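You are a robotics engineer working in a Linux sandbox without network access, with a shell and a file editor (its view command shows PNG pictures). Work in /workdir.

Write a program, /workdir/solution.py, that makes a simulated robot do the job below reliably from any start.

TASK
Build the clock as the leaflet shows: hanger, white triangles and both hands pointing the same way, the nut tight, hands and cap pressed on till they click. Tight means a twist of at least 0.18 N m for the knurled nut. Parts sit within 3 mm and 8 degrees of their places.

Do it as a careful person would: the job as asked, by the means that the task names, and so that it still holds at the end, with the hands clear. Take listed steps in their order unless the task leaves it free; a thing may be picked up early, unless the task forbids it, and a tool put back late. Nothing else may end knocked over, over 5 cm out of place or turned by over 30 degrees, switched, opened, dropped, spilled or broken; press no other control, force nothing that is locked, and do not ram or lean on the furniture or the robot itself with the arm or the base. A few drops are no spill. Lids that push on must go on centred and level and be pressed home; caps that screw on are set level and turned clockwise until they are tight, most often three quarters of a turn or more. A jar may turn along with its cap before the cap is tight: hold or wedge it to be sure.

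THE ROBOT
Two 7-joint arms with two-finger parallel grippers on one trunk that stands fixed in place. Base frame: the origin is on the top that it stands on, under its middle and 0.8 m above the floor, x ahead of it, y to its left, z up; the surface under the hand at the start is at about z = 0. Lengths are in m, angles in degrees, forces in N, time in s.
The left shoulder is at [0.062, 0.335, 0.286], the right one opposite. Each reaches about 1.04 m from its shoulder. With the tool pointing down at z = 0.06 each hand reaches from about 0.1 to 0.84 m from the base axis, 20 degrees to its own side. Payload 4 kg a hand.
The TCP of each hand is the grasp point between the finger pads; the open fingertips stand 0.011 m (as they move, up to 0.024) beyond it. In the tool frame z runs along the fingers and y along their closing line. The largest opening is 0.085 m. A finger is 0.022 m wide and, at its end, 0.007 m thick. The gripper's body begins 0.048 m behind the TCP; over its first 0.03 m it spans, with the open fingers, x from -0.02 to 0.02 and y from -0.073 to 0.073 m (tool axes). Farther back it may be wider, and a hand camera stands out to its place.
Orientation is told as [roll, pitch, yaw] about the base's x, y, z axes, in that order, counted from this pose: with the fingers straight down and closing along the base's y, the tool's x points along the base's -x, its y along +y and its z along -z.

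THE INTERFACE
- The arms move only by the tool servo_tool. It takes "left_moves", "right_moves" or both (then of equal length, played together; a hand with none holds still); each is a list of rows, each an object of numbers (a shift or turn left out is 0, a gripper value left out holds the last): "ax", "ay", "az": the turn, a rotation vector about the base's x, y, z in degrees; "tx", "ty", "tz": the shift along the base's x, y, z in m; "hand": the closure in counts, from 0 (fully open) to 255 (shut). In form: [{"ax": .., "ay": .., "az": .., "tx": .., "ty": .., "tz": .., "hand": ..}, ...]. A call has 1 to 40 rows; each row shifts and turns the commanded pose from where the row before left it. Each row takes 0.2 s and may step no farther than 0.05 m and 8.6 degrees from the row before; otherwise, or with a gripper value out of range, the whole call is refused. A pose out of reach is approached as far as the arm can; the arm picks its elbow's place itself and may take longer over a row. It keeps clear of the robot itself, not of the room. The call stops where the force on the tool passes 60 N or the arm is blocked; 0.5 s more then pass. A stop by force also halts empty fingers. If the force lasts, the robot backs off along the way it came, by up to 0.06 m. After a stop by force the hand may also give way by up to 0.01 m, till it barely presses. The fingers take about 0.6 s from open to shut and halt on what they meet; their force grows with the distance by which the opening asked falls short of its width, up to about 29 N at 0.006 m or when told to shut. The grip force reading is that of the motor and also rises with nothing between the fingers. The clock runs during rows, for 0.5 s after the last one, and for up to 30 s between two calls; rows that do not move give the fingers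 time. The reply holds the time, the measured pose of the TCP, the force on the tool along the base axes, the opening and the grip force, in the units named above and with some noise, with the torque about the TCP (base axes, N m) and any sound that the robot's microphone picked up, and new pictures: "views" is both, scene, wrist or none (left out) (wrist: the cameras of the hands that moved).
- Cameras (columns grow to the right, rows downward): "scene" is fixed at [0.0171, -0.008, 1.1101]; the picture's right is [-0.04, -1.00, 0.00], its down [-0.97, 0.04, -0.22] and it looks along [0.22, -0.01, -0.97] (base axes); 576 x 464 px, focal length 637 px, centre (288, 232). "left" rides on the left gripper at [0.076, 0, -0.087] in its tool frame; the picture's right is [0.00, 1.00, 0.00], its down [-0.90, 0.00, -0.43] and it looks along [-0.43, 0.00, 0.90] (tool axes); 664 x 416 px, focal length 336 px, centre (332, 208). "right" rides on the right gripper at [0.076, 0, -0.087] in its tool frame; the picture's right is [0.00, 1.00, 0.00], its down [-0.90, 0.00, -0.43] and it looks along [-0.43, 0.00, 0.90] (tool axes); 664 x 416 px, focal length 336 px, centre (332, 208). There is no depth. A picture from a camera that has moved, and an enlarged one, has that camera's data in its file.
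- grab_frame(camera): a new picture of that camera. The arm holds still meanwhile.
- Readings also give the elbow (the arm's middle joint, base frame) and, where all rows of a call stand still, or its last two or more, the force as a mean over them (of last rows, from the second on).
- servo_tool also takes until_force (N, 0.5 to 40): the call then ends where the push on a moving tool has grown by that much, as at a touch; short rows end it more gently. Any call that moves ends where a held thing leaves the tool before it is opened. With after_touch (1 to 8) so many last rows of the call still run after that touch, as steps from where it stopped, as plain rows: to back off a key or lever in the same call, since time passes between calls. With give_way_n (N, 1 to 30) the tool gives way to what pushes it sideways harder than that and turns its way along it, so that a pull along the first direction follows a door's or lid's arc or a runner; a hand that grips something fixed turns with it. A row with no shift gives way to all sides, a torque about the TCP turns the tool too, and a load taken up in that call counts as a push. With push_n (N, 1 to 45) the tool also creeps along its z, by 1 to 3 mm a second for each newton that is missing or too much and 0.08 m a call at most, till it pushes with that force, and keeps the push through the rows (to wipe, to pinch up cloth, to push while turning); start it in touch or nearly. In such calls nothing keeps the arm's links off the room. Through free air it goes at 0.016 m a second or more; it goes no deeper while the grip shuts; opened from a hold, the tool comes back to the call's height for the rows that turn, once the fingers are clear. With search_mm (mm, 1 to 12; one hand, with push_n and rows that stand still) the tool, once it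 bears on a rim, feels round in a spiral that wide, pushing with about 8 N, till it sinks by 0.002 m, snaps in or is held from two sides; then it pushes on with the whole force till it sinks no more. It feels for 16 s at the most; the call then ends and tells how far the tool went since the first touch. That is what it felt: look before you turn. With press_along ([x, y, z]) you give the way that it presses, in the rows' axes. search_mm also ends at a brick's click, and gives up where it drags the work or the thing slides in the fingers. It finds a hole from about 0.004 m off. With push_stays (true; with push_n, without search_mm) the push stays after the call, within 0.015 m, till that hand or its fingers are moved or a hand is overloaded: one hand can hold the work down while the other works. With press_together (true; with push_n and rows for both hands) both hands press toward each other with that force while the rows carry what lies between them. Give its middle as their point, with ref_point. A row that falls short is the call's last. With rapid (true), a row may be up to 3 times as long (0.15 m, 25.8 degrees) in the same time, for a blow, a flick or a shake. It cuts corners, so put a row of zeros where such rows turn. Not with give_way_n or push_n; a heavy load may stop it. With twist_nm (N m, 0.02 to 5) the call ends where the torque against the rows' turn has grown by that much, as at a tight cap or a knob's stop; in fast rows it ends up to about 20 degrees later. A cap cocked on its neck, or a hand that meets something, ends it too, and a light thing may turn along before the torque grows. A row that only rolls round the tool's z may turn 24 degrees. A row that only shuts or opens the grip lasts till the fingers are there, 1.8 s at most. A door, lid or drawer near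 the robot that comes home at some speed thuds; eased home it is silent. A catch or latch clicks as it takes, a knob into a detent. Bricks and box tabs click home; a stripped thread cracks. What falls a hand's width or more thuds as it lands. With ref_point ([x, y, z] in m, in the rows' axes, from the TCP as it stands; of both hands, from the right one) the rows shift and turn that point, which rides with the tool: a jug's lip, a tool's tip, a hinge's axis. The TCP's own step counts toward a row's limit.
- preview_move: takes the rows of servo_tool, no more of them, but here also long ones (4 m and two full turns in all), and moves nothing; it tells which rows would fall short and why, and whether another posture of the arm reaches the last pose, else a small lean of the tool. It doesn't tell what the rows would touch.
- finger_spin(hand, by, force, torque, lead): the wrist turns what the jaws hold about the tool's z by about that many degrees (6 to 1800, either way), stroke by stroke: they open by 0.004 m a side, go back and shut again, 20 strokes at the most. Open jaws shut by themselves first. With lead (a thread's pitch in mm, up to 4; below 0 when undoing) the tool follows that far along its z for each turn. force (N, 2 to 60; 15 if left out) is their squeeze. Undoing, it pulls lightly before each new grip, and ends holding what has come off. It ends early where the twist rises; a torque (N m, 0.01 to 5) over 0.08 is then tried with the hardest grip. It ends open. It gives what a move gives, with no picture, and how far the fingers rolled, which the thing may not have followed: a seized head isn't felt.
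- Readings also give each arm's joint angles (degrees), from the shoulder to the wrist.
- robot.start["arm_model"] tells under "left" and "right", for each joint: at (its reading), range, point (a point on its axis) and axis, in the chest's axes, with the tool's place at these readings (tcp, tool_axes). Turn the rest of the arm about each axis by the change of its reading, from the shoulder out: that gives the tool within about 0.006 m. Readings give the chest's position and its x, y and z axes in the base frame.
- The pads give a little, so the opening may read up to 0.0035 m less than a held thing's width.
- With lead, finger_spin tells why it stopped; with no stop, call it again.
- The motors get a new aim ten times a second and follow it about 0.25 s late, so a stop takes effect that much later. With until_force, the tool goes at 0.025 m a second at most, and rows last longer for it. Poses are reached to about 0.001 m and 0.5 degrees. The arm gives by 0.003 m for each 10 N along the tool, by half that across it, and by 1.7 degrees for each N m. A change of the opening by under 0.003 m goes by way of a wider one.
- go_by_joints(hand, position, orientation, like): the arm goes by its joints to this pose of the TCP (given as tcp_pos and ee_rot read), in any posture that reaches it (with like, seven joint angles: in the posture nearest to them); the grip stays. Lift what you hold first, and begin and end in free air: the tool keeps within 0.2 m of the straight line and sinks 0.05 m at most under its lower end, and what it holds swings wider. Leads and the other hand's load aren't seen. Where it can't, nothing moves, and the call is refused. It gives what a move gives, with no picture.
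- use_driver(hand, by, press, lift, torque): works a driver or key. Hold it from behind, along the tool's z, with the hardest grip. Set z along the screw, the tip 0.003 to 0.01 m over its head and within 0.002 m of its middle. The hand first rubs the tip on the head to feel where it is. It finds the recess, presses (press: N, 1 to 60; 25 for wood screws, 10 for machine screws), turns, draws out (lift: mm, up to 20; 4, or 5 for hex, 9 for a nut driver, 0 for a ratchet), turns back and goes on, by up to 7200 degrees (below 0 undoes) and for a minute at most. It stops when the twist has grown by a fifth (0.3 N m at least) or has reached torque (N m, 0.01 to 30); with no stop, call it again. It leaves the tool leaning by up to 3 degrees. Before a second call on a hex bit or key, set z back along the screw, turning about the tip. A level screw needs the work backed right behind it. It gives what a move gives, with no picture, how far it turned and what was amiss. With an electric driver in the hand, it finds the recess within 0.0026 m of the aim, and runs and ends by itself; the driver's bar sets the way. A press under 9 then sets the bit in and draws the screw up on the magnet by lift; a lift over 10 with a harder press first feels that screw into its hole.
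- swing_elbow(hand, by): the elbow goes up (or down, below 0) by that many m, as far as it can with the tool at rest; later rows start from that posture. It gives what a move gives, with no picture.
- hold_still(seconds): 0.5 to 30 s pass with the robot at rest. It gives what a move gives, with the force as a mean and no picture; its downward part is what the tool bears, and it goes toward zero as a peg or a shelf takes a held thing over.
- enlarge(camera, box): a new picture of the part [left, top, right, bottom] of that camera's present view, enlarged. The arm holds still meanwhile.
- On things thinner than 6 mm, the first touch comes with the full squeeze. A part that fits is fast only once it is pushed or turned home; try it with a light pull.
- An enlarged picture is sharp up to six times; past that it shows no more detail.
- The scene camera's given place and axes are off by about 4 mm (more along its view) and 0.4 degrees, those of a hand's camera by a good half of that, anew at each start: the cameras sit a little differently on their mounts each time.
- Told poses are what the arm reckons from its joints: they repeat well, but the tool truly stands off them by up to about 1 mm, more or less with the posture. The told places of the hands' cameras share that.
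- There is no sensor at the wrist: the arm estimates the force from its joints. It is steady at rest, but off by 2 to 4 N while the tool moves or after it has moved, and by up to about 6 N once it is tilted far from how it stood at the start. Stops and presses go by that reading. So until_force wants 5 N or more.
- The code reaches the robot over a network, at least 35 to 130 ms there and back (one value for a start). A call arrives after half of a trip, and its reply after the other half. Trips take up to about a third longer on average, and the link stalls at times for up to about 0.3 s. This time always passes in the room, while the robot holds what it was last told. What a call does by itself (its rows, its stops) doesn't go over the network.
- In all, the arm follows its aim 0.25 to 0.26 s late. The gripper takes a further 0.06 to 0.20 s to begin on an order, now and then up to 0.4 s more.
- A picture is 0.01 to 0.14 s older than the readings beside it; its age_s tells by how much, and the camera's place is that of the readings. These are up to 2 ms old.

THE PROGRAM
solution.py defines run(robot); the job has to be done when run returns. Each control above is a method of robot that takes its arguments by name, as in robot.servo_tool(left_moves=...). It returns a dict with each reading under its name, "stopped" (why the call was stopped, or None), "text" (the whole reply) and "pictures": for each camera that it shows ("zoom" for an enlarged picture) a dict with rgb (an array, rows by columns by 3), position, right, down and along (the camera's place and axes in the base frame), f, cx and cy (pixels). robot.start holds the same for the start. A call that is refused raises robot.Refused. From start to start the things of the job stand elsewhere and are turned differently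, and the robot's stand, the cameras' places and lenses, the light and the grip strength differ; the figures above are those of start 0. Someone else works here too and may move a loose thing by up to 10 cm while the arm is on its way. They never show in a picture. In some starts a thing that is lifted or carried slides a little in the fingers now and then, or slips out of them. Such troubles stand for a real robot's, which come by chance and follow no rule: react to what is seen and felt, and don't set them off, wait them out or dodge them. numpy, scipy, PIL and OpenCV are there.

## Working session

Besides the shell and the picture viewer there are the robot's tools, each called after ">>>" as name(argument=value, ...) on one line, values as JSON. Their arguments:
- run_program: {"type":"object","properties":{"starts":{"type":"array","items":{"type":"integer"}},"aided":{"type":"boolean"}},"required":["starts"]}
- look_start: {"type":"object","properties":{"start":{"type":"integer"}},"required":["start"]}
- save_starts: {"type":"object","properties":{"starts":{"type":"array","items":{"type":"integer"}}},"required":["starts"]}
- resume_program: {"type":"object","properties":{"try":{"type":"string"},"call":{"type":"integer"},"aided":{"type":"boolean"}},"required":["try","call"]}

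Start 0 reads:
clock: 0.0
left_tcp_pos: [0.5715, 0.0686, 0.2818]
left_ee_rot: [0.0, -0.1, 0.0]
left_ft_force: [0.0, 0.0, 0.0]
left_wrist_torque: [0.0, 0.0, 0.0]
left_finger_gap: 0.0852
left_grasp_force: 0.1
left_joint angles: [19.9, 39.4, -15.8, 55.8, 10.0, 85.9, 147.0]
left_elbow: [0.312, 0.245, 0.612]
right_tcp_pos: [0.4643, -0.4381, 0.3812]
right_ee_rot: [0.0, 0.1, 0.0]
right_ft_force: [0.0, 0.0, 0.0]
right_wrist_torque: [0.0, 0.0, 0.0]
right_finger_gap: 0.0852
right_grasp_force: 0.1
right_joint angles: [25.8, 19.9, 60.9, 77.6, -17.3, 92.4, -147.2]
right_elbow: [0.197, -0.2729, 0.6801]
chest position: [-0.0, -0.0, 0.2859]
chest axes: [[1.0, 0.0, 0.0], [0.0, 1.0, 0.0], [0.0, 0.0, 1.0]]
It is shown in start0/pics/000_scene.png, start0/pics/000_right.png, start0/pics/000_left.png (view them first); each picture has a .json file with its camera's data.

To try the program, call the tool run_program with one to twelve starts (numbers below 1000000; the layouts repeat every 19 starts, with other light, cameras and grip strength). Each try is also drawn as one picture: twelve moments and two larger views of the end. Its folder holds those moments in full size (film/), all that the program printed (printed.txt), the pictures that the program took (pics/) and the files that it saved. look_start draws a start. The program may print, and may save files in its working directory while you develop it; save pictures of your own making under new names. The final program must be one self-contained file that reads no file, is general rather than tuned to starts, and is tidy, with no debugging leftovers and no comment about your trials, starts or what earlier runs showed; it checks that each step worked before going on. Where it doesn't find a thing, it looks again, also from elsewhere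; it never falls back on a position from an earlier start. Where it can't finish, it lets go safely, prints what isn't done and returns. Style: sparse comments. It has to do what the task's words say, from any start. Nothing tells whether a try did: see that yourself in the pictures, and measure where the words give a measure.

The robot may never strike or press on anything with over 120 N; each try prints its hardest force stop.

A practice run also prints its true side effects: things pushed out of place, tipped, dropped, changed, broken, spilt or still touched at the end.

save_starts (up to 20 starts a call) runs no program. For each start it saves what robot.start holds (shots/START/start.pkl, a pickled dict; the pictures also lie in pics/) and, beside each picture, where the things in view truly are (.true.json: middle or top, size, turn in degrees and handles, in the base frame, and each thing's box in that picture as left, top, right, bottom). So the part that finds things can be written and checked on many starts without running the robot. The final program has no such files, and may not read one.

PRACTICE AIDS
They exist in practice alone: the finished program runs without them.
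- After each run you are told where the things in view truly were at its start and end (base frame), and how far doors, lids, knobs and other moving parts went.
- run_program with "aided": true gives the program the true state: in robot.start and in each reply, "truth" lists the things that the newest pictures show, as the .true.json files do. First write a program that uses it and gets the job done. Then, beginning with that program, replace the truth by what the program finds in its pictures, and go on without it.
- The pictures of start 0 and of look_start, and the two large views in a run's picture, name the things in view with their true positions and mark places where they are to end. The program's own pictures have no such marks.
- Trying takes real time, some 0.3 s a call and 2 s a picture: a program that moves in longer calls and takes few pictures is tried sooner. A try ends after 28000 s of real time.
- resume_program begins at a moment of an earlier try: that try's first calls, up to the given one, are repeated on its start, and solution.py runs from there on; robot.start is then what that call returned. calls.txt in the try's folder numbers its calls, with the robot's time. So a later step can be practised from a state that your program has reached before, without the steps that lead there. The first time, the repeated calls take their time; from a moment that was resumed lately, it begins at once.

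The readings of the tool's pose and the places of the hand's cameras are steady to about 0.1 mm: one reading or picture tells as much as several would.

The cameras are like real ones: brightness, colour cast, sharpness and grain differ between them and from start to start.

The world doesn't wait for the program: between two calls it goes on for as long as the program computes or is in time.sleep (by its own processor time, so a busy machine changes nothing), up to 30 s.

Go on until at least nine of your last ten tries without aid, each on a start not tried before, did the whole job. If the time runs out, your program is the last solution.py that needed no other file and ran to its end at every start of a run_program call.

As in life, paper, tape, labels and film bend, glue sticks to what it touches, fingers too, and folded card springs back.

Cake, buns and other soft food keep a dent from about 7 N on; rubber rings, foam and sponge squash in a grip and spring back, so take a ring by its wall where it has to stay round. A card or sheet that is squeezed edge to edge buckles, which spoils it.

```bash
cd /workdir; ls -laR . | head -50; cat start0/pics/*.json; nproc; free -g; python3 -V
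```

```text
.:
total 16
drwxr-xr-x  4 agent agent 4096 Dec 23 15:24 .
drwxr-xr-x 22 root  root  4096 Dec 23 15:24 ..
drwxr-xr-x  2 agent agent 4096 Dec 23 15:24 pics
drwxr-xr-x  3 agent agent 4096 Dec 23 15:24 start0

./pics:
total 8
drwxr-xr-x 2 agent agent 4096 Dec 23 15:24 .
drwxr-xr-x 4 agent agent 4096 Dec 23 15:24 ..

./start0:
total 12
drwxr-xr-x 3 agent agent 4096 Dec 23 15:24 .
drwxr-xr-x 4 agent agent 4096 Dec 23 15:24 ..
drwxr-xr-x 2 agent agent 4096 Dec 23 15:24 pics

./start0/pics:
total 1172
drwxr-xr-x 2 agent agent   4096 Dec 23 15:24 .
drwxr-xr-x 3 agent agent   4096 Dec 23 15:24 ..
-rw-r--r-- 1 agent agent    194 Jan  1  1970 000_left.json
-rw-r--r-- 1 agent agent 372137 Jan  1  1970 000_left.png
-rw-r--r-- 1 agent agent    195 Jan  1  1970 000_right.json
-rw-r--r-- 1 agent agent 368080 Jan  1  1970 000_right.png
-rw-r--r-- 1 agent agent    199 Jan  1  1970 000_scene.json
-rw-r--r-- 1 agent agent 435220 Jan  1  1970 000_scene.png
{"position": [0.4956, 0.0683, 0.3679], "right": [0.0014, 1.0, -0.0], "down": [0.9025, -0.0012, 0.4308], "along": [0.4308, -0.0006, -0.9025], "f": 335.7, "cx": 332.0, "cy": 208.0, "age_s": 0.112}{"position": [0.39, -0.4385, 0.4683], "right": [0.0016, 1.0, 0.0005], "down": [0.9035, -0.0015, 0.4286], "along": [0.4286, -0.0003, -0.9035], "f": 335.7, "cx": 332.0, "cy": 208.0, "age_s": 0.088}{"position": [0.0171, -0.008, 1.1101], "right": [-0.0424, -0.9991, 0.0], "down": [-0.9737, 0.0413, -0.2239], "along": [0.2237, -0.0095, -0.9746], "f": 637.4, "cx": 288.0, "cy": 232.0, "age_s": 0.112}2
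               total        used        free      shared  buff/cache   available
Mem:               3           0           3           0           0           3
Swap:              0           0           0
Python 3.13.15
```

View /workdir/start0/pics/000_scene.png

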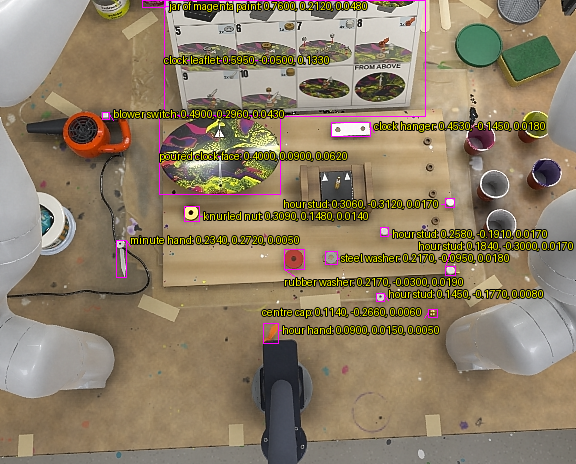

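View /workdir/start0/pics/000_right.png

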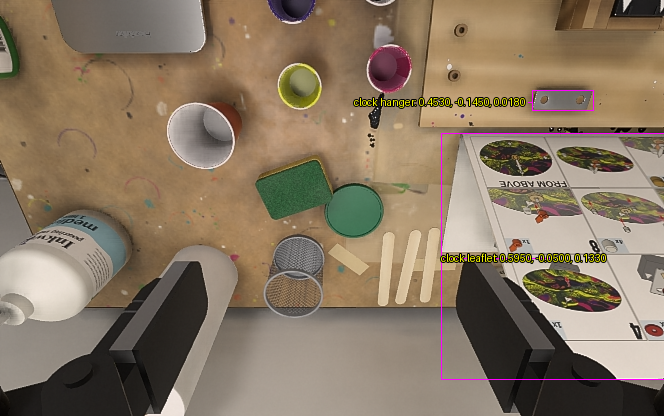

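View /workdir/start0/pics/000_left.png

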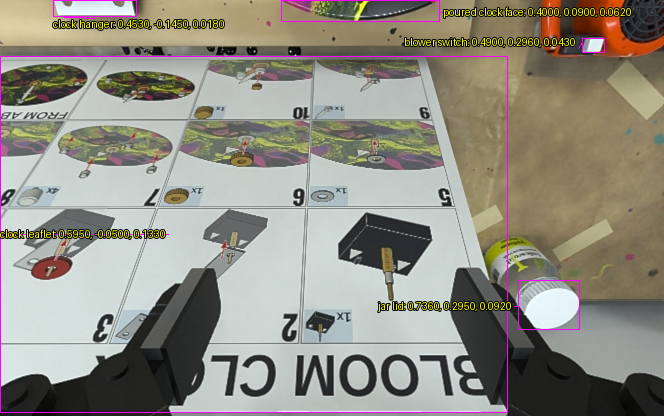

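>>> save_starts(starts=[0,1,2,3,4,5,6,7,8,9,10,11,12,13,14,15,16,17,18])

```text
shots/0: start.pkl, pics/000_scene.true.json, pics/000_right.true.json, pics/000_left.true.json
shots/1: start.pkl, pics/000_scene.true.json, pics/000_right.true.json, pics/000_left.true.json
shots/2: start.pkl, pics/000_scene.true.json, pics/000_right.true.json, pics/000_left.true.json
shots/3: start.pkl, pics/000_scene.true.json, pics/000_right.true.json, pics/000_left.true.json
shots/4: start.pkl, pics/000_scene.true.json, pics/000_right.true.json, pics/000_left.true.json
shots/5: start.pkl, pics/000_scene.true.json, pics/000_right.true.json, pics/000_left.true.json
shots/6: start.pkl, pics/000_scene.true.json, pics/000_right.true.json, pics/000_left.true.json
shots/7: start.pkl, pics/000_scene.true.json, pics/000_right.true.json, pics/000_left.true.json
shots/8: start.pkl, pics/000_scene.true.json, pics/000_right.true.json, pics/000_left.true.json
shots/9: start.pkl, pics/000_scene.true.json, pics/000_right.true.json, pics/000_left.true.json
shots/10: start.pkl, pics/000_scene.true.json, pics/000_right.true.json, pics/000_left.true.json
shots/11: start.pkl, pics/000_scene.true.json, pics/000_right.true.json, pics/000_left.true.json
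shots/12: start.pkl, pics/000_scene.true.json, pics/000_right.true.json, pics/000_left.true.json
shots/13: start.pkl, pics/000_scene.true.json, pics/000_right.true.json, pics/000_left.true.json
shots/14: start.pkl, pics/000_scene.true.json, pics/000_right.true.json, pics/000_left.true.json
shots/15: start.pkl, pics/000_scene.true.json, pics/000_right.true.json, pics/000_left.true.json
shots/16: start.pkl, pics/000_scene.true.json, pics/000_right.true.json, pics/000_left.true.json
shots/17: start.pkl, pics/000_scene.true.json, pics/000_right.true.json, pics/000_left.true.json
shots/18: start.pkl, pics/000_scene.true.json, pics/000_right.true.json, pics/000_left.true.json
```

```bash
cd /workdir; ls shots/0 shots/0/pics; cat shots/0/pics/000_scene.true.json; echo; python3 -c "
import pickle
d=pickle.load(open('shots/0/start.pkl','rb'))
for k,v in d.items():
    if k=='pictures':
        for c,p in v.items(): print(c,{a:(b if a!='rgb' else b.shape) for a,b in p.items()})
    else: print(k,':',v)
"; pip list 2>/dev/null
```

```text
shots/0:
pics
start.pkl

shots/0/pics:
000_left.json
000_left.png
000_left.true.json
000_right.json
000_right.png
000_right.true.json
000_scene.json
000_scene.png
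000_scene.true.json
{"time_s": 0.0, "things": [{"name": "clock hanger", "centre": [0.453, -0.145, 0.018], "size": [0.024, 0.07, 0.002], "yaw": 0.0, "tilt": 0, "foot_top_z": [0.017, 0.019], "box": [331, 122, 370, 136]}, {"name": "rubber washer", "centre": [0.217, -0.03, 0.019], "size": [0.034, 0.034, 0.004], "yaw": -90.0, "tilt": 0, "foot_top_z": [0.017, 0.021], "box": [284, 249, 304, 269]}, {"name": "poured clock face", "centre": [0.4, 0.09, 0.062], "size": [0.21, 0.144, 0.006], "yaw": -90.0, "tilt": 0, "foot_top_z": [0.059, 0.065], "box": [159, 115, 280, 194]}, {"name": "steel washer", "centre": [0.217, -0.095, 0.018], "size": [0.022, 0.022, 0.002], "yaw": -90.0, "tilt": 0, "foot_top_z": [0.017, 0.019], "box": [325, 251, 337, 264]}, {"name": "hour stud", "centre": [0.306, -0.312, 0.017], "size": [0.014, 0.014, 0.016], "yaw": -80.0, "tilt": 0, "foot_top_z": [0.009, 0.025], "box": [445, 198, 454, 207]}, {"name": "hour stud", "centre": [0.145, -0.177, 0.008], "size": [0.014, 0.014, 0.016], "yaw": -132.0, "tilt": 180, "foot_top_z": [0.0, 0.016], "box": [376, 293, 384, 301]}, {"name": "hour stud", "centre": [0.258, -0.191, 0.017], "size": [0.014, 0.014, 0.016], "yaw": -126.0, "tilt": 0, "foot_top_z": [0.009, 0.025], "box": [380, 227, 388, 236]}, {"name": "hour stud", "centre": [0.184, -0.3, 0.017], "size": [0.014, 0.014, 0.016], "yaw": -132.0, "tilt": 0, "foot_top_z": [0.009, 0.025], "box": [445, 266, 455, 275]}, {"name": "knurled nut", "centre": [0.309, 0.148, 0.014], "size": [0.026, 0.026, 0.009], "yaw": 6.0, "tilt": 0, "foot_top_z": [0.009, 0.018], "box": [184, 206, 199, 221]}, {"name": "hour hand", "centre": [0.09, 0.015, 0.005], "size": [0.015, 0.046, 0.01], "yaw": -121.0, "tilt": 0, "foot_top_z": [0.0, 0.01], "box": [263, 323, 278, 343]}, {"name": "minute hand", "centre":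 [0.234, 0.272, 0.005], "size": [0.015, 0.068, 0.01], "yaw": 96.0, "tilt": 0, "foot_top_z": [0.0, 0.01], "box": [116, 240, 126, 277]}, {"name": "centre cap", "centre": [0.114, -0.266, 0.006], "size": [0.013, 0.013, 0.011], "yaw": 102.0, "tilt": 0, "foot_top_z": [0.0, 0.011], "box": [428, 309, 437, 317]}, {"name": "clock leaflet", "centre": [0.595, -0.05, 0.133], "size": [0.42, 0.193, 0.265], "yaw": -90.0, "tilt": 0, "foot_top_z": [0.0, 0.265], "box": [164, 0, 425, 116]}, {"name": "jar lid", "centre": [0.736, 0.295, 0.092], "size": [0.054, 0.054, 0.015], "yaw": -74.0, "tilt": 0, "foot_top_z": [0.085, 0.1]}, {"name": "jar of magenta paint", "centre": [0.76, 0.212, 0.048], "size": [0.064, 0.064, 0.096], "yaw": -101.0, "tilt": 0, "foot_top_z": [0.0, 0.096], "box": [142, 0, 165, 7]}, {"name": "blower switch", "centre": [0.49, 0.296, 0.043], "handles": [[0.49, 0.296, 0.045]], "moves": "slides", "axis": [0.0, -1.0, 0.0], "now": 0.0, "shut_open": [0.0, 0.009], "box": [102, 112, 109, 119]}]}
stopped : None
text : clock: 0.0
left_tcp_pos: [0.5715, 0.0686, 0.2818]
left_ee_rot: [0.0, -0.1, 0.0]
left_ft_force: [0.0, 0.0, 0.0]
left_wrist_torque: [0.0, 0.0, 0.0]
left_finger_gap: 0.0852
left_grasp_force: 0.1
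left_joint angles: [19.9, 39.4, -15.8, 55.8, 10.0, 85.9, 147.0]
left_elbow: [0.312, 0.245, 0.612]
right_tcp_pos: [0.4643, -0.4381, 0.3812]
right_ee_rot: [0.0, 0.1, 0.0]
right_ft_force: [0.0, 0.0, 0.0]
right_wrist_torque: [0.0, 0.0, 0.0]
right_finger_gap: 0.0852
right_grasp_force: 0.1
right_joint angles: [25.8, 19.9, 60.9, 77.6, -17.3, 92.4, -147.2]
right_elbow: [0.197, -0.2729, 0.6801]
chest position: [-0.0, -0.0, 0.2859]
chest axes: [[1.0, 0.0, 0.0], [0.0, 1.0, 0.0], [0.0, 0.0, 1.0]]
clock : 0.0
left_tcp_pos : [0.5715, 0.0686, 0.2818]
left_ee_rot : [0.0, -0.1, 0.0]
left_ft_force : [0.0, 0.0, 0.0]
left_wrist_torque : [0.0, 0.0, 0.0]
left_finger_gap : 0.0852
left_grasp_force : 0.1
left_joint angles : [19.9, 39.4, -15.8, 55.8, 10.0, 85.9, 147.0]
left_elbow : [0.312, 0.245, 0.612]
right_tcp_pos : [0.4643, -0.4381, 0.3812]
right_ee_rot : [0.0, 0.1, 0.0]
right_ft_force : [0.0, 0.0, 0.0]
right_wrist_torque : [0.0, 0.0, 0.0]
right_finger_gap : 0.0852
right_grasp_force : 0.1
right_joint angles : [25.8, 19.9, 60.9, 77.6, -17.3, 92.4, -147.2]
right_elbow : [0.197, -0.2729, 0.6801]
chest position : [-0.0, -0.0, 0.2859]
chest axes : [[1.0, 0.0, 0.0], [0.0, 1.0, 0.0], [0.0, 0.0, 1.0]]
scene {'position': array([ 0.0171, -0.008 ,  1.1101]), 'right': array([-0.0424, -0.9991,  0.    ]), 'down': array([-0.9737,  0.0413, -0.2239]), 'along': array([ 0.2237, -0.0095, -0.9746]), 'f': 637.4, 'cx': 288.0, 'cy': 232.0, 'age_s': 0.112, 'rgb': (464, 576, 3)}
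right {'position': array([ 0.39  , -0.4385,  0.4683]), 'right': array([1.6e-03, 1.0e+00, 5.0e-04]), 'down': array([ 0.9035, -0.0015,  0.4286]), 'along': array([ 4.286e-01, -3.000e-04, -9.035e-01]), 'f': 335.7, 'cx': 332.0, 'cy': 208.0, 'age_s': 0.088, 'rgb': (416, 664, 3)}
left {'position': array([0.4956, 0.0683, 0.3679]), 'right': array([ 0.0014,  1.    , -0.    ]), 'down': array([ 0.9025, -0.0012,  0.4308]), 'along': array([ 4.308e-01, -6.000e-04, -9.025e-01]), 'f': 335.7, 'cx': 332.0, 'cy': 208.0, 'age_s': 0.112, 'rgb': (416, 664, 3)}
arm_model : {'left': {'at': [19.91, 39.37, -15.82, 55.82, 10.0, 85.88, 147.04], 'range': [[-175.0, 175.0], [-126.0, 126.0], [-175.0, 175.0], [2.0, 145.0], [-175.0, 175.0], [-117.0, 117.0], [-175.0, 175.0]], 'point': [[0.06, 0.33, -0.1283], [0.0618, 0.3351, 0.0], [0.1895, 0.2956, 0.1627], [0.3116, 0.2448, 0.3264], [0.4826, 0.1263, 0.3128], [0.5712, 0.0687, 0.3054], [0.5713, 0.0684, 0.1379]], 'axis': [[0.0, 0.0, -1.0], [0.3406, 0.9402, 0.0], [0.5964, -0.216, 0.7731], [0.5259, 0.8328, -0.173], [0.8367, -0.543, -0.0705], [0.5444, 0.8388, 0.0003], [0.0012, -0.0005, -1.0]], 'slides': [False, False, False, False, False, False, False], 'tcp': [0.5715, 0.0684, -0.0041], 'tool_axes': [[-1.0, 0.0005, -0.0012], [0.0005, 1.0, -0.0005], [0.0012, -0.0005, -1.0]]}, 'right': {'at': [25.81, 19.89, 60.86, 77.56, -17.25, 92.41, -147.23], 'range': [[-175.0, 175.0], [-126.0, 126.0], [-175.0, 175.0], [2.0, 145.0], [-175.0, 175.0], [-117.0, 117.0], [-175.0, 175.0]], 'point': [[0.06, -0.33, -0.1283], [0.0623, -0.3348, 0.0], [0.1295, -0.3094, 0.1979], [0.1973, -0.2732, 0.3938], [0.3757, -0.3809, 0.4004], [0.4648, -0.4381, 0.4048], [0.4647, -0.438, 0.2373]], 'axis': [[0.0, 0.0, 1.0], [-0.4354, 0.9002, 0.0], [-0.3062, -0.1481, -0.9404], [0.5273, 0.796, -0.2971], [-0.8399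, 0.5412, -0.0408], [0.5417, 0.8406, -0.0008], [0.0014, 0.0, 1.0]], 'slides': [False, False, False, False, False, False, False], 'tcp': [0.4645, -0.438, 0.0953], 'tool_axes': [[-1.0, 0.0004, 0.0014], [0.0004, 1.0, 0.0], [-0.0014, 0.0, -1.0]]}}
```

```bash
cd /workdir; python3 -c "
import json
for s in range(19):
    print('---',s)
    seen={}
    for c in ['scene','left','right']:
        d=json.load(open(f'shots/{s}/pics/000_{c}.true.json'))
        for t in d['things']:
            k=(t['name'],tuple(t['centre']))
            if k in seen: continue
            seen[k]=1
            print(c[0],t['name'],t['centre'],t.get('size'),t.get('yaw'),t.get('tilt'),t.get('foot_top_z'))
" | grep -v -E "jar|blower"; python3 -m pip list 2>/dev/null; python3 -c "import cv2,scipy,numpy;print(cv2.__version__,scipy.__version__,numpy.__version__)"
```

```text
--- 0
s clock hanger [0.453, -0.145, 0.018] [0.024, 0.07, 0.002] 0.0 0 [0.017, 0.019]
s rubber washer [0.217, -0.03, 0.019] [0.034, 0.034, 0.004] -90.0 0 [0.017, 0.021]
s poured clock face [0.4, 0.09, 0.062] [0.21, 0.144, 0.006] -90.0 0 [0.059, 0.065]
s steel washer [0.217, -0.095, 0.018] [0.022, 0.022, 0.002] -90.0 0 [0.017, 0.019]
s hour stud [0.306, -0.312, 0.017] [0.014, 0.014, 0.016] -80.0 0 [0.009, 0.025]
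s hour stud [0.145, -0.177, 0.008] [0.014, 0.014, 0.016] -132.0 180 [0.0, 0.016]
s hour stud [0.258, -0.191, 0.017] [0.014, 0.014, 0.016] -126.0 0 [0.009, 0.025]
s hour stud [0.184, -0.3, 0.017] [0.014, 0.014, 0.016] -132.0 0 [0.009, 0.025]
s knurled nut [0.309, 0.148, 0.014] [0.026, 0.026, 0.009] 6.0 0 [0.009, 0.018]
s hour hand [0.09, 0.015, 0.005] [0.015, 0.046, 0.01] -121.0 0 [0.0, 0.01]
s minute hand [0.234, 0.272, 0.005] [0.015, 0.068, 0.01] 96.0 0 [0.0, 0.01]
s centre cap [0.114, -0.266, 0.006] [0.013, 0.013, 0.011] 102.0 0 [0.0, 0.011]
s clock leaflet [0.595, -0.05, 0.133] [0.42, 0.193, 0.265] -90.0 0 [0.0, 0.265]
--- 1
s clock hanger [0.453, -0.195, 0.018] [0.024, 0.07, 0.002] 0.0 0 [0.017, 0.019]
s rubber washer [0.217, -0.08, 0.019] [0.034, 0.034, 0.004] -90.0 0 [0.017, 0.021]
s poured clock face [0.4, 0.04, 0.062] [0.21, 0.144, 0.006] -90.0 0 [0.059, 0.065]
s steel washer [0.217, -0.145, 0.018] [0.022, 0.022, 0.002] -90.0 0 [0.017, 0.019]
s hour stud [0.154, -0.167, 0.008] [0.014, 0.014, 0.016] 69.0 180 [0.0, 0.016]
s hour stud [0.239, -0.325, 0.017] [0.014, 0.014, 0.016] 40.0 0 [0.009, 0.025]
s hour stud [0.286, -0.041, 0.017] [0.014, 0.014, 0.016] -112.0 0 [0.009, 0.025]
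s hour stud [0.434, -0.11, 0.017] [0.014, 0.014, 0.016] -91.0 0 [0.009, 0.025]
s knurled nut [0.268, -0.255, 0.014] [0.026, 0.026, 0.009] 81.0 0 [0.009, 0.018]
s hour hand [0.092, 0.123, 0.005] [0.015, 0.046, 0.01] -7.0 0 [0.0, 0.01]
s minute hand [0.249, 0.093, 0.014] [0.015, 0.068, 0.01] -1.0 0 [0.009, 0.019]
s centre cap [0.338, -0.29, 0.015] [0.013, 0.013, 0.011] 29.0 0 [0.009, 0.02]
s clock leaflet [0.595, -0.1, 0.133] [0.42, 0.193, 0.265] -90.0 0 [0.0, 0.265]
s cup of magenta paint [0.416, -0.422, 0.024] [0.048, 0.046, 0.048] -90.0 0 [0.0, 0.048]
s cup of white paint [0.328, -0.436, 0.024] [0.048, 0.046, 0.048] -50.0 0 [0.0, 0.048]
s spare paint cup [0.256, -0.439, 0.024] [0.048, 0.046, 0.048] -90.0 0 [0.0, 0.048]
--- 2
s clock hanger [0.403, -0.095, 0.018] [0.024, 0.07, 0.002] 0.0 0 [0.017, 0.019]
s rubber washer [0.167, 0.02, 0.019] [0.034, 0.034, 0.004] -90.0 0 [0.017, 0.021]
s poured clock face [0.35, 0.14, 0.062] [0.21, 0.144, 0.006] -90.0 0 [0.059, 0.065]
s steel washer [0.167, -0.045, 0.018] [0.022, 0.022, 0.002] -90.0 0 [0.017, 0.019]
s hour stud [0.12, -0.199, 0.008] [0.014, 0.014, 0.016] 105.0 0 [0.0, 0.016]
s hour stud [0.136, -0.269, 0.017] [0.014, 0.014, 0.016] -8.0 0 [0.009, 0.025]
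s hour stud [0.34, -0.182, 0.017] [0.014, 0.014, 0.016] 150.0 0 [0.009, 0.025]
s hour stud [0.238, -0.239, 0.017] [0.014, 0.014, 0.016] 31.0 0 [0.009, 0.025]
s knurled nut [0.404, -0.177, 0.014] [0.026, 0.026, 0.009] 178.0 0 [0.009, 0.018]
s hour hand [0.122, -0.115, 0.008] [0.015, 0.046, 0.01] 176.0 41 [-0.001, 0.017]
s minute hand [0.383, -0.014, 0.014] [0.015, 0.068, 0.01] -56.0 0 [0.009, 0.019]
s centre cap [0.248, 0.113, 0.015] [0.013, 0.013, 0.011] -10.0 0 [0.009, 0.02]
s clock leaflet [0.545, 0.0, 0.133] [0.42, 0.193, 0.265] -90.0 0 [0.0, 0.265]
s cup of yellow paint [0.385, -0.425, 0.024] [0.048, 0.046, 0.048] -160.0 0 [0.0, 0.048]
s mixing cup [0.435, -0.535, 0.043] [0.072, 0.068, 0.085] -90.0 0 [0.0, 0.085]
s cup of magenta paint [0.366, -0.322, 0.024] [0.048, 0.046, 0.048] -90.0 0 [0.0, 0.048]
--- 3
s clock hanger [0.453, -0.095, 0.018] [0.024, 0.07, 0.002] 0.0 0 [0.017, 0.019]
s rubber washer [0.217, 0.02, 0.019] [0.034, 0.034, 0.004] -90.0 0 [0.017, 0.021]
s poured clock face [0.4, 0.14, 0.062] [0.21, 0.144, 0.006] -90.0 0 [0.059, 0.065]
s steel washer [0.217, -0.045, 0.018] [0.022, 0.022, 0.002] -90.0 0 [0.017, 0.019]
s hour stud [0.197, -0.146, 0.017] [0.014, 0.014, 0.016] 158.0 0 [0.009, 0.025]
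s hour stud [0.208, -0.086, 0.017] [0.014, 0.014, 0.016] 41.0 0 [0.009, 0.025]
s hour stud [0.372, -0.148, 0.017] [0.014, 0.014, 0.016] -54.0 0 [0.009, 0.025]
s hour stud [0.426, 0.006, 0.017] [0.014, 0.014, 0.016] 11.0 0 [0.009, 0.025]
s knurled nut [0.458, -0.273, 0.012] [0.026, 0.026, 0.009] 94.0 45 [0.0, 0.025]
s hour hand [0.288, 0.14, 0.014] [0.015, 0.046, 0.01] -66.0 0 [0.009, 0.019]
s minute hand [0.185, 0.168, 0.014] [0.015, 0.068, 0.01] 106.0 0 [0.009, 0.019]
s centre cap [0.127, -0.178, 0.006] [0.013, 0.013, 0.011] -95.0 0 [0.0, 0.011]
s cup of magenta paint [0.416, -0.322, 0.024] [0.048, 0.046, 0.048] -90.0 0 [0.0, 0.048]
s cup of white paint [0.328, -0.336, 0.024] [0.048, 0.046, 0.048] -50.0 0 [0.0, 0.048]
s cup of yellow paint [0.435, -0.425, 0.024] [0.048, 0.046, 0.048] -160.0 0 [0.0, 0.048]
s tub lid [0.617, -0.354, 0.005] [0.089, 0.089, 0.01] -90.0 0 [0.0, 0.01]
--- 4
s clock hanger [0.403, -0.045, 0.018] [0.024, 0.07, 0.002] 0.0 0 [0.017, 0.019]
s rubber washer [0.167, 0.07, 0.019] [0.034, 0.034, 0.004] -90.0 0 [0.017, 0.021]
s poured clock face [0.35, 0.19, 0.062] [0.21, 0.144, 0.006] -90.0 0 [0.059, 0.065]
s steel washer [0.167, 0.005, 0.018] [0.022, 0.022, 0.002] -90.0 0 [0.017, 0.019]
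s hour stud [0.293, 0.091, 0.017] [0.014, 0.014, 0.016] 54.0 0 [0.009, 0.025]
s hour stud [0.346, -0.12, 0.017] [0.014, 0.014, 0.016] 125.0 0 [0.009, 0.025]
s hour stud [0.074, -0.057, 0.006] [0.014, 0.014, 0.016] 173.0 47 [-0.005, 0.018]
s hour stud [0.252, -0.135, 0.017] [0.014, 0.014, 0.016] -53.0 0 [0.009, 0.025]
s knurled nut [0.068, -0.113, 0.005] [0.026, 0.026, 0.009] 61.0 0 [0.0, 0.009]
s hour hand [0.143, 0.35, 0.005] [0.015, 0.046, 0.01] 1.0 0 [0.0, 0.01]
s minute hand [0.154, 0.227, 0.014] [0.015, 0.068, 0.01] -134.0 0 [0.009, 0.019]
s centre cap [0.163, -0.051, 0.015] [0.013, 0.013, 0.011] -146.0 0 [0.009, 0.02]
s clock leaflet [0.545, 0.05, 0.133] [0.42, 0.193, 0.265] -90.0 0 [0.0, 0.265]
--- 5
s clock hanger [0.453, -0.095, 0.018] [0.024, 0.07, 0.002] 0.0 0 [0.017, 0.019]
s rubber washer [0.217, 0.02, 0.019] [0.034, 0.034, 0.004] -90.0 0 [0.017, 0.021]
s poured clock face [0.4, 0.14, 0.062] [0.21, 0.144, 0.006] -90.0 0 [0.059, 0.065]
s steel washer [0.217, -0.045, 0.018] [0.022, 0.022, 0.002] -90.0 0 [0.017, 0.019]
s hour stud [0.156, -0.214, 0.008] [0.014, 0.014, 0.016] 118.0 0 [0.0, 0.016]
s hour stud [0.425, -0.154, 0.017] [0.014, 0.014, 0.016] -50.0 0 [0.009, 0.025]
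s hour stud [0.357, -0.16, 0.017] [0.014, 0.014, 0.016] 33.0 0 [0.009, 0.025]
s hour stud [0.158, -0.248, 0.008] [0.014, 0.014, 0.016] -67.0 0 [0.0, 0.016]
s knurled nut [0.13, 0.098, 0.005] [0.026, 0.026, 0.009] -60.0 0 [0.0, 0.009]
s hour hand [0.182, 0.218, 0.014] [0.015, 0.046, 0.01] 78.0 0 [0.009, 0.019]
s minute hand [0.4, 0.007, 0.014] [0.015, 0.068, 0.01] -6.0 0 [0.009, 0.019]
s centre cap [0.298, 0.04, 0.015] [0.013, 0.013, 0.011] 41.0 0 [0.009, 0.02]
s cup of magenta paint [0.416, -0.322, 0.024] [0.048, 0.046, 0.048] -90.0 0 [0.0, 0.048]
s cup of white paint [0.328, -0.336, 0.024] [0.048, 0.046, 0.048] -50.0 0 [0.0, 0.048]
s cup of yellow paint [0.435, -0.425, 0.024] [0.048, 0.046, 0.048] -160.0 0 [0.0, 0.048]
s tub lid [0.617, -0.354, 0.005] [0.089, 0.089, 0.01] -90.0 0 [0.0, 0.01]
--- 6
s clock hanger [0.453, -0.045, 0.018] [0.024, 0.07, 0.002] 0.0 0 [0.017, 0.019]
s rubber washer [0.217, 0.07, 0.019] [0.034, 0.034, 0.004] -90.0 0 [0.017, 0.021]
s poured clock face [0.4, 0.19, 0.062] [0.21, 0.144, 0.006] -90.0 0 [0.059, 0.065]
s steel washer [0.217, 0.005, 0.018] [0.022, 0.022, 0.002] -90.0 0 [0.017, 0.019]
s hour stud [0.474, -0.141, 0.017] [0.014, 0.014, 0.016] -20.0 0 [0.009, 0.025]
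s hour stud [0.351, -0.126, 0.017] [0.014, 0.014, 0.016] 14.0 0 [0.009, 0.025]
s hour stud [0.269, 0.13, 0.017] [0.014, 0.014, 0.016] 97.0 0 [0.009, 0.025]
s hour stud [0.351, 0.086, 0.017] [0.014, 0.014, 0.016] -78.0 0 [0.009, 0.025]
s knurled nut [0.182, -0.11, 0.014] [0.026, 0.026, 0.009] 151.0 0 [0.009, 0.018]
s hour hand [0.129, -0.055, 0.005] [0.015, 0.046, 0.01] 99.0 0 [0.0, 0.01]
s minute hand [0.146, 0.201, 0.005] [0.015, 0.068, 0.01] -125.0 0 [0.0, 0.01]
s centre cap [0.377, -0.213, 0.015] [0.013, 0.013, 0.011] -4.0 0 [0.009, 0.02]
s clock leaflet [0.595, 0.05, 0.133] [0.42, 0.193, 0.265] -90.0 0 [0.0, 0.265]
s clock kit board [0.335, 0.04, 0.03] [0.52, 0.31, 0.059] -90.0 0 [0.0, 0.059]
s clock movement [0.335, -0.01, 0.07] [0.056, 0.056, 0.066] -90.0 0 [0.037, 0.103]
s cup of magenta paint [0.416, -0.272, 0.024] [0.048, 0.046, 0.048] -90.0 0 [0.0, 0.048]
--- 7
s clock hanger [0.453, 0.005, 0.018] [0.024, 0.07, 0.002] 0.0 0 [0.017, 0.019]
s rubber washer [0.217, 0.12, 0.019] [0.034, 0.034, 0.004] -90.0 0 [0.017, 0.021]
s poured clock face [0.4, 0.24, 0.062] [0.21, 0.144, 0.006] -90.0 0 [0.059, 0.065]
s steel washer [0.217, 0.055, 0.018] [0.022, 0.022, 0.002] -90.0 0 [0.017, 0.019]
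s hour stud [0.136, -0.102, 0.008] [0.014, 0.014, 0.016] 156.0 0 [0.0, 0.016]
s hour stud [0.19, 0.176, 0.017] [0.014, 0.014, 0.016] -84.0 0 [0.009, 0.025]
s hour stud [0.26, 0.033, 0.017] [0.014, 0.014, 0.016] 45.0 0 [0.009, 0.025]
s knurled nut [0.265, 0.104, 0.014] [0.026, 0.026, 0.009] -146.0 0 [0.009, 0.018]
s hour hand [0.068, 0.056, 0.005] [0.015, 0.046, 0.01] 120.0 0 [0.0, 0.01]
s minute hand [0.101, -0.007, 0.005] [0.015, 0.068, 0.01] 131.0 0 [0.0, 0.01]
s centre cap [0.183, 0.044, 0.015] [0.013, 0.013, 0.011] -109.0 0 [0.009, 0.02]
s clock leaflet [0.595, 0.1, 0.133] [0.42, 0.193, 0.265] -90.0 0 [0.0, 0.265]
s cup of magenta paint [0.416, -0.222, 0.024] [0.048, 0.046, 0.048] -90.0 0 [0.0, 0.048]
s clock movement [0.335, 0.04, 0.07] [0.056, 0.056, 0.066] -90.0 0 [0.037, 0.103]
s cup of white paint [0.328, -0.236, 0.024] [0.048, 0.046, 0.048] -50.0 0 [0.0, 0.048]
--- 8
s clock hanger [0.453, -0.195, 0.018] [0.024, 0.07, 0.002] 0.0 0 [0.017, 0.019]
s rubber washer [0.217, -0.08, 0.019] [0.034, 0.034, 0.004] -90.0 0 [0.017, 0.021]
s poured clock face [0.4, 0.04, 0.062] [0.21, 0.144, 0.006] -90.0 0 [0.059, 0.065]
s steel washer [0.217, -0.145, 0.018] [0.022, 0.022, 0.002] -90.0 0 [0.017, 0.019]
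s hour stud [0.182, -0.126, 0.017] [0.014, 0.014, 0.016] -59.0 0 [0.009, 0.025]
s hour stud [0.419, -0.192, 0.017] [0.014, 0.014, 0.016] 69.0 0 [0.009, 0.025]
s hour stud [0.407, -0.265, 0.017] [0.014, 0.014, 0.016] -36.0 0 [0.009, 0.025]
s hour stud [0.315, -0.014, 0.017] [0.014, 0.014, 0.016] -170.0 0 [0.009, 0.025]
s knurled nut [0.269, -0.025, 0.014] [0.026, 0.026, 0.009] -76.0 0 [0.009, 0.018]
s hour hand [0.108, 0.098, 0.005] [0.015, 0.046, 0.01] 59.0 0 [0.0, 0.01]
s minute hand [0.181, 0.02, 0.015] [0.015, 0.068, 0.01] -143.0 31 [-0.002, 0.032]
s centre cap [0.27, -0.193, 0.015] [0.013, 0.013, 0.011] -7.0 0 [0.009, 0.02]
s clock leaflet [0.595, -0.1, 0.133] [0.42, 0.193, 0.265] -90.0 0 [0.0, 0.265]
s cup of magenta paint [0.416, -0.422, 0.024] [0.048, 0.046, 0.048] -90.0 0 [0.0, 0.048]
s cup of white paint [0.328, -0.436, 0.024] [0.048, 0.046, 0.048] -50.0 0 [0.0, 0.048]
s cup of yellow paint [0.435, -0.525, 0.024] [0.048, 0.046, 0.048] -160.0 0 [0.0, 0.048]
--- 9
s clock hanger [0.403, -0.145, 0.018] [0.024, 0.07, 0.002] 0.0 0 [0.017, 0.019]
s rubber washer [0.167, -0.03, 0.019] [0.034, 0.034, 0.004] -90.0 0 [0.017, 0.021]
s poured clock face [0.35, 0.09, 0.062] [0.21, 0.144, 0.006] -90.0 0 [0.059, 0.065]
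s steel washer [0.167, -0.095, 0.018] [0.022, 0.022, 0.002] -90.0 0 [0.017, 0.019]
s hour stud [0.271, 0.0, 0.017] [0.014, 0.014, 0.016] 36.0 0 [0.009, 0.025]
s hour stud [0.351, -0.095, 0.017] [0.014, 0.014, 0.016] -133.0 0 [0.009, 0.025]
s hour stud [0.093, -0.254, 0.008] [0.014, 0.014, 0.016] 45.0 0 [0.0, 0.016]
s hour stud [0.21, -0.15, 0.017] [0.014, 0.014, 0.016] 140.0 0 [0.009, 0.025]
s knurled nut [0.262, 0.127, 0.014] [0.026, 0.026, 0.009] 48.0 0 [0.009, 0.018]
s hour hand [0.139, 0.189, 0.014] [0.015, 0.046, 0.01] -45.0 0 [0.009, 0.019]
s minute hand [0.06, -0.093, 0.005] [0.015, 0.068, 0.01] -179.0 0 [0.0, 0.01]
s clock leaflet [0.545, -0.05, 0.133] [0.42, 0.193, 0.265] -90.0 0 [0.0, 0.265]
s cup of yellow paint [0.385, -0.475, 0.024] [0.048, 0.046, 0.048] -160.0 0 [0.0, 0.048]
s sponge [0.524, -0.489, 0.016] None None None None
s mixing cup [0.435, -0.585, 0.043] [0.072, 0.068, 0.085] -90.0 0 [0.0, 0.085]
--- 10
s clock hanger [0.453, 0.005, 0.018] [0.024, 0.07, 0.002] 0.0 0 [0.017, 0.019]
s rubber washer [0.217, 0.12, 0.019] [0.034, 0.034, 0.004] -90.0 0 [0.017, 0.021]
s poured clock face [0.4, 0.24, 0.062] [0.21, 0.144, 0.006] -90.0 0 [0.059, 0.065]
s steel washer [0.217, 0.055, 0.018] [0.022, 0.022, 0.002] -90.0 0 [0.017, 0.019]
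s hour stud [0.262, -0.184, 0.008] [0.014, 0.014, 0.016] -5.0 0 [0.0, 0.016]
s hour stud [0.417, -0.11, 0.017] [0.014, 0.014, 0.016] -33.0 0 [0.009, 0.025]
s hour stud [0.3, -0.066, 0.017] [0.014, 0.014, 0.016] 49.0 0 [0.009, 0.025]
s hour stud [0.185, -0.129, 0.017] [0.014, 0.014, 0.016] 63.0 0 [0.009, 0.025]
s knurled nut [0.112, -0.009, 0.005] [0.026, 0.026, 0.009] 59.0 0 [0.0, 0.009]
s hour hand [0.213, 0.181, 0.014] [0.015, 0.046, 0.01] -18.0 0 [0.009, 0.019]
s minute hand [0.061, 0.132, 0.005] [0.015, 0.068, 0.01] 141.0 0 [0.0, 0.01]
s centre cap [0.474, 0.099, 0.015] [0.013, 0.013, 0.011] -52.0 0 [0.009, 0.02]
s clock leaflet [0.595, 0.1, 0.133] [0.42, 0.193, 0.265] -90.0 0 [0.0, 0.265]
s clock movement [0.335, 0.04, 0.07] [0.056, 0.056, 0.066] -90.0 0 [0.037, 0.103]
s clock kit board [0.335, 0.09, 0.03] [0.52, 0.31, 0.059] -90.0 0 [0.0, 0.059]
s cup of magenta paint [0.416, -0.222, 0.024] [0.048, 0.046, 0.048] -90.0 0 [0.0, 0.048]
--- 11
s clock hanger [0.453, -0.195, 0.018] [0.024, 0.07, 0.002] 0.0 0 [0.017, 0.019]
s rubber washer [0.217, -0.08, 0.019] [0.034, 0.034, 0.004] -90.0 0 [0.017, 0.021]
s poured clock face [0.4, 0.04, 0.062] [0.21, 0.144, 0.006] -90.0 0 [0.059, 0.065]
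s steel washer [0.217, -0.145, 0.018] [0.022, 0.022, 0.002] -90.0 0 [0.017, 0.019]
s hour stud [0.352, -0.083, 0.017] [0.014, 0.014, 0.016] 100.0 0 [0.009, 0.025]
s hour stud [0.2, -0.401, 0.008] [0.014, 0.014, 0.016] -171.0 0 [0.0, 0.016]
s hour stud [0.166, -0.158, 0.008] [0.014, 0.014, 0.016] -131.0 0 [0.0, 0.016]
s hour stud [0.38, -0.362, 0.017] [0.014, 0.014, 0.016] 137.0 0 [0.009, 0.025]
s knurled nut [0.451, -0.321, 0.014] [0.026, 0.026, 0.009] -48.0 0 [0.009, 0.018]
s hour hand [0.304, -0.044, 0.014] [0.015, 0.046, 0.01] 93.0 0 [0.009, 0.019]
s minute hand [0.106, -0.118, 0.005] [0.015, 0.068, 0.01] 101.0 0 [0.0, 0.01]
s centre cap [0.416, -0.151, 0.015] [0.013, 0.013, 0.011] -15.0 0 [0.009, 0.02]
s clock leaflet [0.595, -0.1, 0.133] [0.42, 0.193, 0.265] -90.0 0 [0.0, 0.265]
s cup of magenta paint [0.416, -0.422, 0.024] [0.048, 0.046, 0.048] -90.0 0 [0.0, 0.048]
s cup of white paint [0.328, -0.436, 0.024] [0.048, 0.046, 0.048] -50.0 0 [0.0, 0.048]
s spare paint cup [0.256, -0.439, 0.024] [0.048, 0.046, 0.048] -90.0 0 [0.0, 0.048]
--- 12
s clock hanger [0.453, -0.095, 0.018] [0.024, 0.07, 0.002] 0.0 0 [0.017, 0.019]
s rubber washer [0.217, 0.02, 0.019] [0.034, 0.034, 0.004] -90.0 0 [0.017, 0.021]
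s poured clock face [0.4, 0.14, 0.062] [0.21, 0.144, 0.006] -90.0 0 [0.059, 0.065]
s steel washer [0.217, -0.045, 0.018] [0.022, 0.022, 0.002] -90.0 0 [0.017, 0.019]
s hour stud [0.129, -0.163, 0.008] [0.014, 0.014, 0.016] -1.0 0 [0.0, 0.016]
s hour stud [0.446, -0.2, 0.017] [0.014, 0.014, 0.016] -31.0 0 [0.009, 0.025]
s hour stud [0.428, -0.039, 0.017] [0.014, 0.014, 0.016] 84.0 0 [0.009, 0.025]
s hour stud [0.214, -0.181, 0.017] [0.014, 0.014, 0.016] 162.0 0 [0.009, 0.025]
s knurled nut [0.303, 0.057, 0.014] [0.026, 0.026, 0.009] 144.0 0 [0.009, 0.018]
s hour hand [0.02, 0.119, 0.005] [0.015, 0.046, 0.01] -10.0 0 [0.0, 0.01]
s minute hand [0.123, -0.069, 0.005] [0.015, 0.068, 0.01] -155.0 0 [0.0, 0.01]
s centre cap [0.134, 0.013, 0.006] [0.013, 0.013, 0.011] -167.0 0 [0.0, 0.011]
s clock movement [0.335, -0.06, 0.07] [0.056, 0.056, 0.066] -90.0 0 [0.037, 0.103]
s clock kit board [0.335, -0.01, 0.03] [0.52, 0.31, 0.059] -90.0 0 [0.0, 0.059]
s clock leaflet [0.595, 0.0, 0.133] [0.42, 0.193, 0.265] -90.0 0 [0.0, 0.265]
s cup of magenta paint [0.416, -0.322, 0.024] [0.048, 0.046, 0.048] -90.0 0 [0.0, 0.048]
--- 13
s clock hanger [0.403, -0.045, 0.018] [0.024, 0.07, 0.002] 0.0 0 [0.017, 0.019]
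s rubber washer [0.167, 0.07, 0.019] [0.034, 0.034, 0.004] -90.0 0 [0.017, 0.021]
s poured clock face [0.35, 0.19, 0.062] [0.21, 0.144, 0.006] -90.0 0 [0.059, 0.065]
s steel washer [0.167, 0.005, 0.018] [0.022, 0.022, 0.002] -90.0 0 [0.017, 0.019]
s hour stud [0.267, -0.128, 0.017] [0.014, 0.014, 0.016] -135.0 0 [0.009, 0.025]
s hour stud [0.349, 0.029, 0.017] [0.014, 0.014, 0.016] 80.0 0 [0.009, 0.025]
s hour stud [0.404, -0.128, 0.017] [0.014, 0.014, 0.016] 167.0 0 [0.009, 0.025]
s knurled nut [0.081, -0.036, 0.005] [0.026, 0.026, 0.009] -29.0 0 [0.0, 0.009]
s hour hand [0.298, 0.373, 0.005] [0.015, 0.046, 0.01] 103.0 0 [0.0, 0.01]
s minute hand [0.22, 0.089, 0.014] [0.015, 0.068, 0.01] 166.0 0 [0.009, 0.019]
s centre cap [0.08, 0.096, 0.006] [0.013, 0.013, 0.011] 72.0 0 [0.0, 0.011]
s clock movement [0.285, -0.01, 0.07] [0.056, 0.056, 0.066] -90.0 0 [0.037, 0.103]
s clock leaflet [0.545, 0.05, 0.133] [0.42, 0.193, 0.265] -90.0 0 [0.0, 0.265]
s clock kit board [0.285, 0.04, 0.03] [0.52, 0.31, 0.059] -90.0 0 [0.0, 0.059]
--- 14
s clock hanger [0.453, -0.095, 0.018] [0.024, 0.07, 0.002] 0.0 0 [0.017, 0.019]
s rubber washer [0.217, 0.02, 0.019] [0.034, 0.034, 0.004] -90.0 0 [0.017, 0.021]
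s poured clock face [0.4, 0.14, 0.062] [0.21, 0.144, 0.006] -90.0 0 [0.059, 0.065]
s steel washer [0.217, -0.045, 0.018] [0.022, 0.022, 0.002] -90.0 0 [0.017, 0.019]
s hour stud [0.334, -0.152, 0.017] [0.014, 0.014, 0.016] -170.0 0 [0.009, 0.025]
s hour stud [0.418, -0.07, 0.017] [0.014, 0.014, 0.016] -121.0 0 [0.009, 0.025]
s hour stud [0.366, -0.178, 0.017] [0.014, 0.014, 0.016] 165.0 0 [0.009, 0.025]
s hour stud [0.262, -0.122, 0.017] [0.014, 0.014, 0.016] 115.0 0 [0.009, 0.025]
s hour hand [0.257, 0.312, 0.005] [0.015, 0.046, 0.01] 137.0 0 [0.0, 0.01]
s minute hand [0.201, 0.145, 0.014] [0.015, 0.068, 0.01] -133.0 0 [0.009, 0.019]
s centre cap [0.146, -0.066, 0.006] [0.013, 0.013, 0.011] -143.0 0 [0.0, 0.011]
s cup of magenta paint [0.416, -0.322, 0.024] [0.048, 0.046, 0.048] -90.0 0 [0.0, 0.048]
s cup of white paint [0.328, -0.336, 0.024] [0.048, 0.046, 0.048] -50.0 0 [0.0, 0.048]
s cup of yellow paint [0.435, -0.425, 0.024] [0.048, 0.046, 0.048] -160.0 0 [0.0, 0.048]
s tub lid [0.617, -0.354, 0.005] [0.089, 0.089, 0.01] -90.0 0 [0.0, 0.01]
s clock leaflet [0.595, 0.0, 0.133] [0.42, 0.193, 0.265] -90.0 0 [0.0, 0.265]
--- 15
s clock hanger [0.453, 0.105, 0.018] [0.024, 0.07, 0.002] 0.0 0 [0.017, 0.019]
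s rubber washer [0.217, 0.22, 0.019] [0.034, 0.034, 0.004] -90.0 0 [0.017, 0.021]
s poured clock face [0.4, 0.34, 0.062] [0.21, 0.144, 0.006] -90.0 0 [0.059, 0.065]
s steel washer [0.217, 0.155, 0.018] [0.022, 0.022, 0.002] -90.0 0 [0.017, 0.019]
s hour stud [0.339, 0.057, 0.017] [0.014, 0.014, 0.016] 77.0 0 [0.009, 0.025]
s hour stud [0.405, -0.063, 0.017] [0.014, 0.014, 0.016] 131.0 0 [0.009, 0.025]
s hour stud [0.291, -0.067, 0.017] [0.014, 0.014, 0.016] -81.0 0 [0.009, 0.025]
s hour stud [0.14, 0.076, 0.008] [0.014, 0.014, 0.016] -167.0 0 [0.0, 0.016]
s knurled nut [0.336, 0.017, 0.014] [0.026, 0.026, 0.009] -110.0 0 [0.009, 0.018]
s hour hand [0.134, 0.125, 0.005] [0.015, 0.046, 0.01] 88.0 0 [0.0, 0.01]
s minute hand [0.182, 0.408, 0.014] [0.015, 0.068, 0.01] 35.0 0 [0.009, 0.019]
s centre cap [0.132, 0.218, 0.006] [0.013, 0.013, 0.011] 108.0 0 [0.0, 0.011]
s cup of magenta paint [0.416, -0.122, 0.024] [0.048, 0.046, 0.048] -90.0 0 [0.0, 0.048]
s cup of white paint [0.328, -0.136, 0.024] [0.048, 0.046, 0.048] -50.0 0 [0.0, 0.048]
s clock movement [0.335, 0.14, 0.07] [0.056, 0.056, 0.066] -90.0 0 [0.037, 0.103]
--- 16
s clock hanger [0.453, 0.005, 0.018] [0.024, 0.07, 0.002] 0.0 0 [0.017, 0.019]
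s rubber washer [0.217, 0.12, 0.019] [0.034, 0.034, 0.004] -90.0 0 [0.017, 0.021]
s poured clock face [0.4, 0.24, 0.062] [0.21, 0.144, 0.006] -90.0 0 [0.059, 0.065]
s steel washer [0.217, 0.055, 0.018] [0.022, 0.022, 0.002] -90.0 0 [0.017, 0.019]
s hour stud [0.138, -0.118, 0.008] [0.014, 0.014, 0.016] 124.0 0 [0.0, 0.016]
s hour stud [0.172, -0.026, 0.008] [0.014, 0.014, 0.016] 111.0 0 [0.0, 0.016]
s hour stud [0.141, 0.025, 0.008] [0.014, 0.014, 0.016] -172.0 0 [0.0, 0.016]
s hour stud [0.239, -0.181, 0.008] [0.014, 0.014, 0.016] -150.0 0 [0.0, 0.016]
s knurled nut [0.099, 0.097, 0.005] [0.026, 0.026, 0.009] -162.0 0 [0.0, 0.009]
s hour hand [0.318, 0.379, 0.005] [0.015, 0.046, 0.01] -119.0 0 [0.0, 0.01]
s minute hand [0.237, 0.221, 0.014] [0.015, 0.068, 0.01] -24.0 0 [0.009, 0.019]
s centre cap [0.193, 0.248, 0.015] [0.013, 0.013, 0.011] -107.0 0 [0.009, 0.02]
s clock movement [0.335, 0.04, 0.07] [0.056, 0.056, 0.066] -90.0 0 [0.037, 0.103]
s clock kit board [0.335, 0.09, 0.03] [0.52, 0.31, 0.059] -90.0 0 [0.0, 0.059]
--- 17
s clock hanger [0.453, 0.005, 0.018] [0.024, 0.07, 0.002] 0.0 0 [0.017, 0.019]
s rubber washer [0.217, 0.12, 0.019] [0.034, 0.034, 0.004] -90.0 0 [0.017, 0.021]
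s poured clock face [0.4, 0.24, 0.062] [0.21, 0.144, 0.006] -90.0 0 [0.059, 0.065]
s steel washer [0.217, 0.055, 0.018] [0.022, 0.022, 0.002] -90.0 0 [0.017, 0.019]
s hour stud [0.433, -0.061, 0.017] [0.014, 0.014, 0.016] 147.0 0 [0.009, 0.025]
s hour stud [0.172, -0.117, 0.008] [0.014, 0.014, 0.016] -85.0 0 [0.0, 0.016]
s hour stud [0.416, -0.097, 0.017] [0.014, 0.014, 0.016] -86.0 0 [0.009, 0.025]
s hour stud [0.302, -0.058, 0.017] [0.014, 0.014, 0.016] 5.0 0 [0.009, 0.025]
s knurled nut [0.082, 0.137, 0.005] [0.026, 0.026, 0.009] 159.0 0 [0.0, 0.009]
s hour hand [0.274, 0.153, 0.014] [0.015, 0.046, 0.01] 86.0 0 [0.009, 0.019]
s minute hand [0.218, 0.223, 0.014] [0.015, 0.068, 0.01] 10.0 0 [0.009, 0.019]
s centre cap [0.425, 0.08, 0.015] [0.013, 0.013, 0.011] 152.0 0 [0.009, 0.02]
s clock leaflet [0.595, 0.1, 0.133] [0.42, 0.193, 0.265] -90.0 0 [0.0, 0.265]
s clock kit board [0.335, 0.09, 0.03] [0.52, 0.31, 0.059] -90.0 0 [0.0, 0.059]
s clock movement [0.335, 0.04, 0.07] [0.056, 0.056, 0.066] -90.0 0 [0.037, 0.103]
--- 18
s clock hanger [0.453, -0.145, 0.018] [0.024, 0.07, 0.002] 0.0 0 [0.017, 0.019]
s rubber washer [0.217, -0.03, 0.019] [0.034, 0.034, 0.004] -90.0 0 [0.017, 0.021]
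s poured clock face [0.4, 0.09, 0.062] [0.21, 0.144, 0.006] -90.0 0 [0.059, 0.065]
s steel washer [0.217, -0.095, 0.018] [0.022, 0.022, 0.002] -90.0 0 [0.017, 0.019]
s hour stud [0.389, -0.235, 0.017] [0.014, 0.014, 0.016] 15.0 0 [0.009, 0.025]
s hour stud [0.196, -0.266, 0.017] [0.014, 0.014, 0.016] 10.0 0 [0.009, 0.025]
s hour stud [0.344, -0.03, 0.017] [0.014, 0.014, 0.016] 87.0 0 [0.009, 0.025]
s hour stud [0.475, -0.263, 0.017] [0.014, 0.014, 0.016] 99.0 0 [0.009, 0.025]
s hour hand [0.329, 0.26, 0.005] [0.015, 0.046, 0.01] -99.0 0 [0.0, 0.01]
s minute hand [0.261, -0.054, 0.014] [0.015, 0.068, 0.01] -174.0 0 [0.009, 0.019]
s centre cap [0.135, -0.08, 0.006] [0.013, 0.013, 0.011] 106.0 0 [0.0, 0.011]
s clock movement [0.335, -0.11, 0.07] [0.056, 0.056, 0.066] -90.0 0 [0.037, 0.103]
s clock leaflet [0.595, -0.05, 0.133] [0.42, 0.193, 0.265] -90.0 0 [0.0, 0.265]
s clock kit board [0.335, -0.06, 0.03] [0.52, 0.31, 0.059] -90.0 0 [0.0, 0.059]
s cup of magenta paint [0.416, -0.372, 0.024] [0.048, 0.046, 0.048] -90.0 0 [0.0, 0.048]
4.12.0 1.16.1 2.3.5
```

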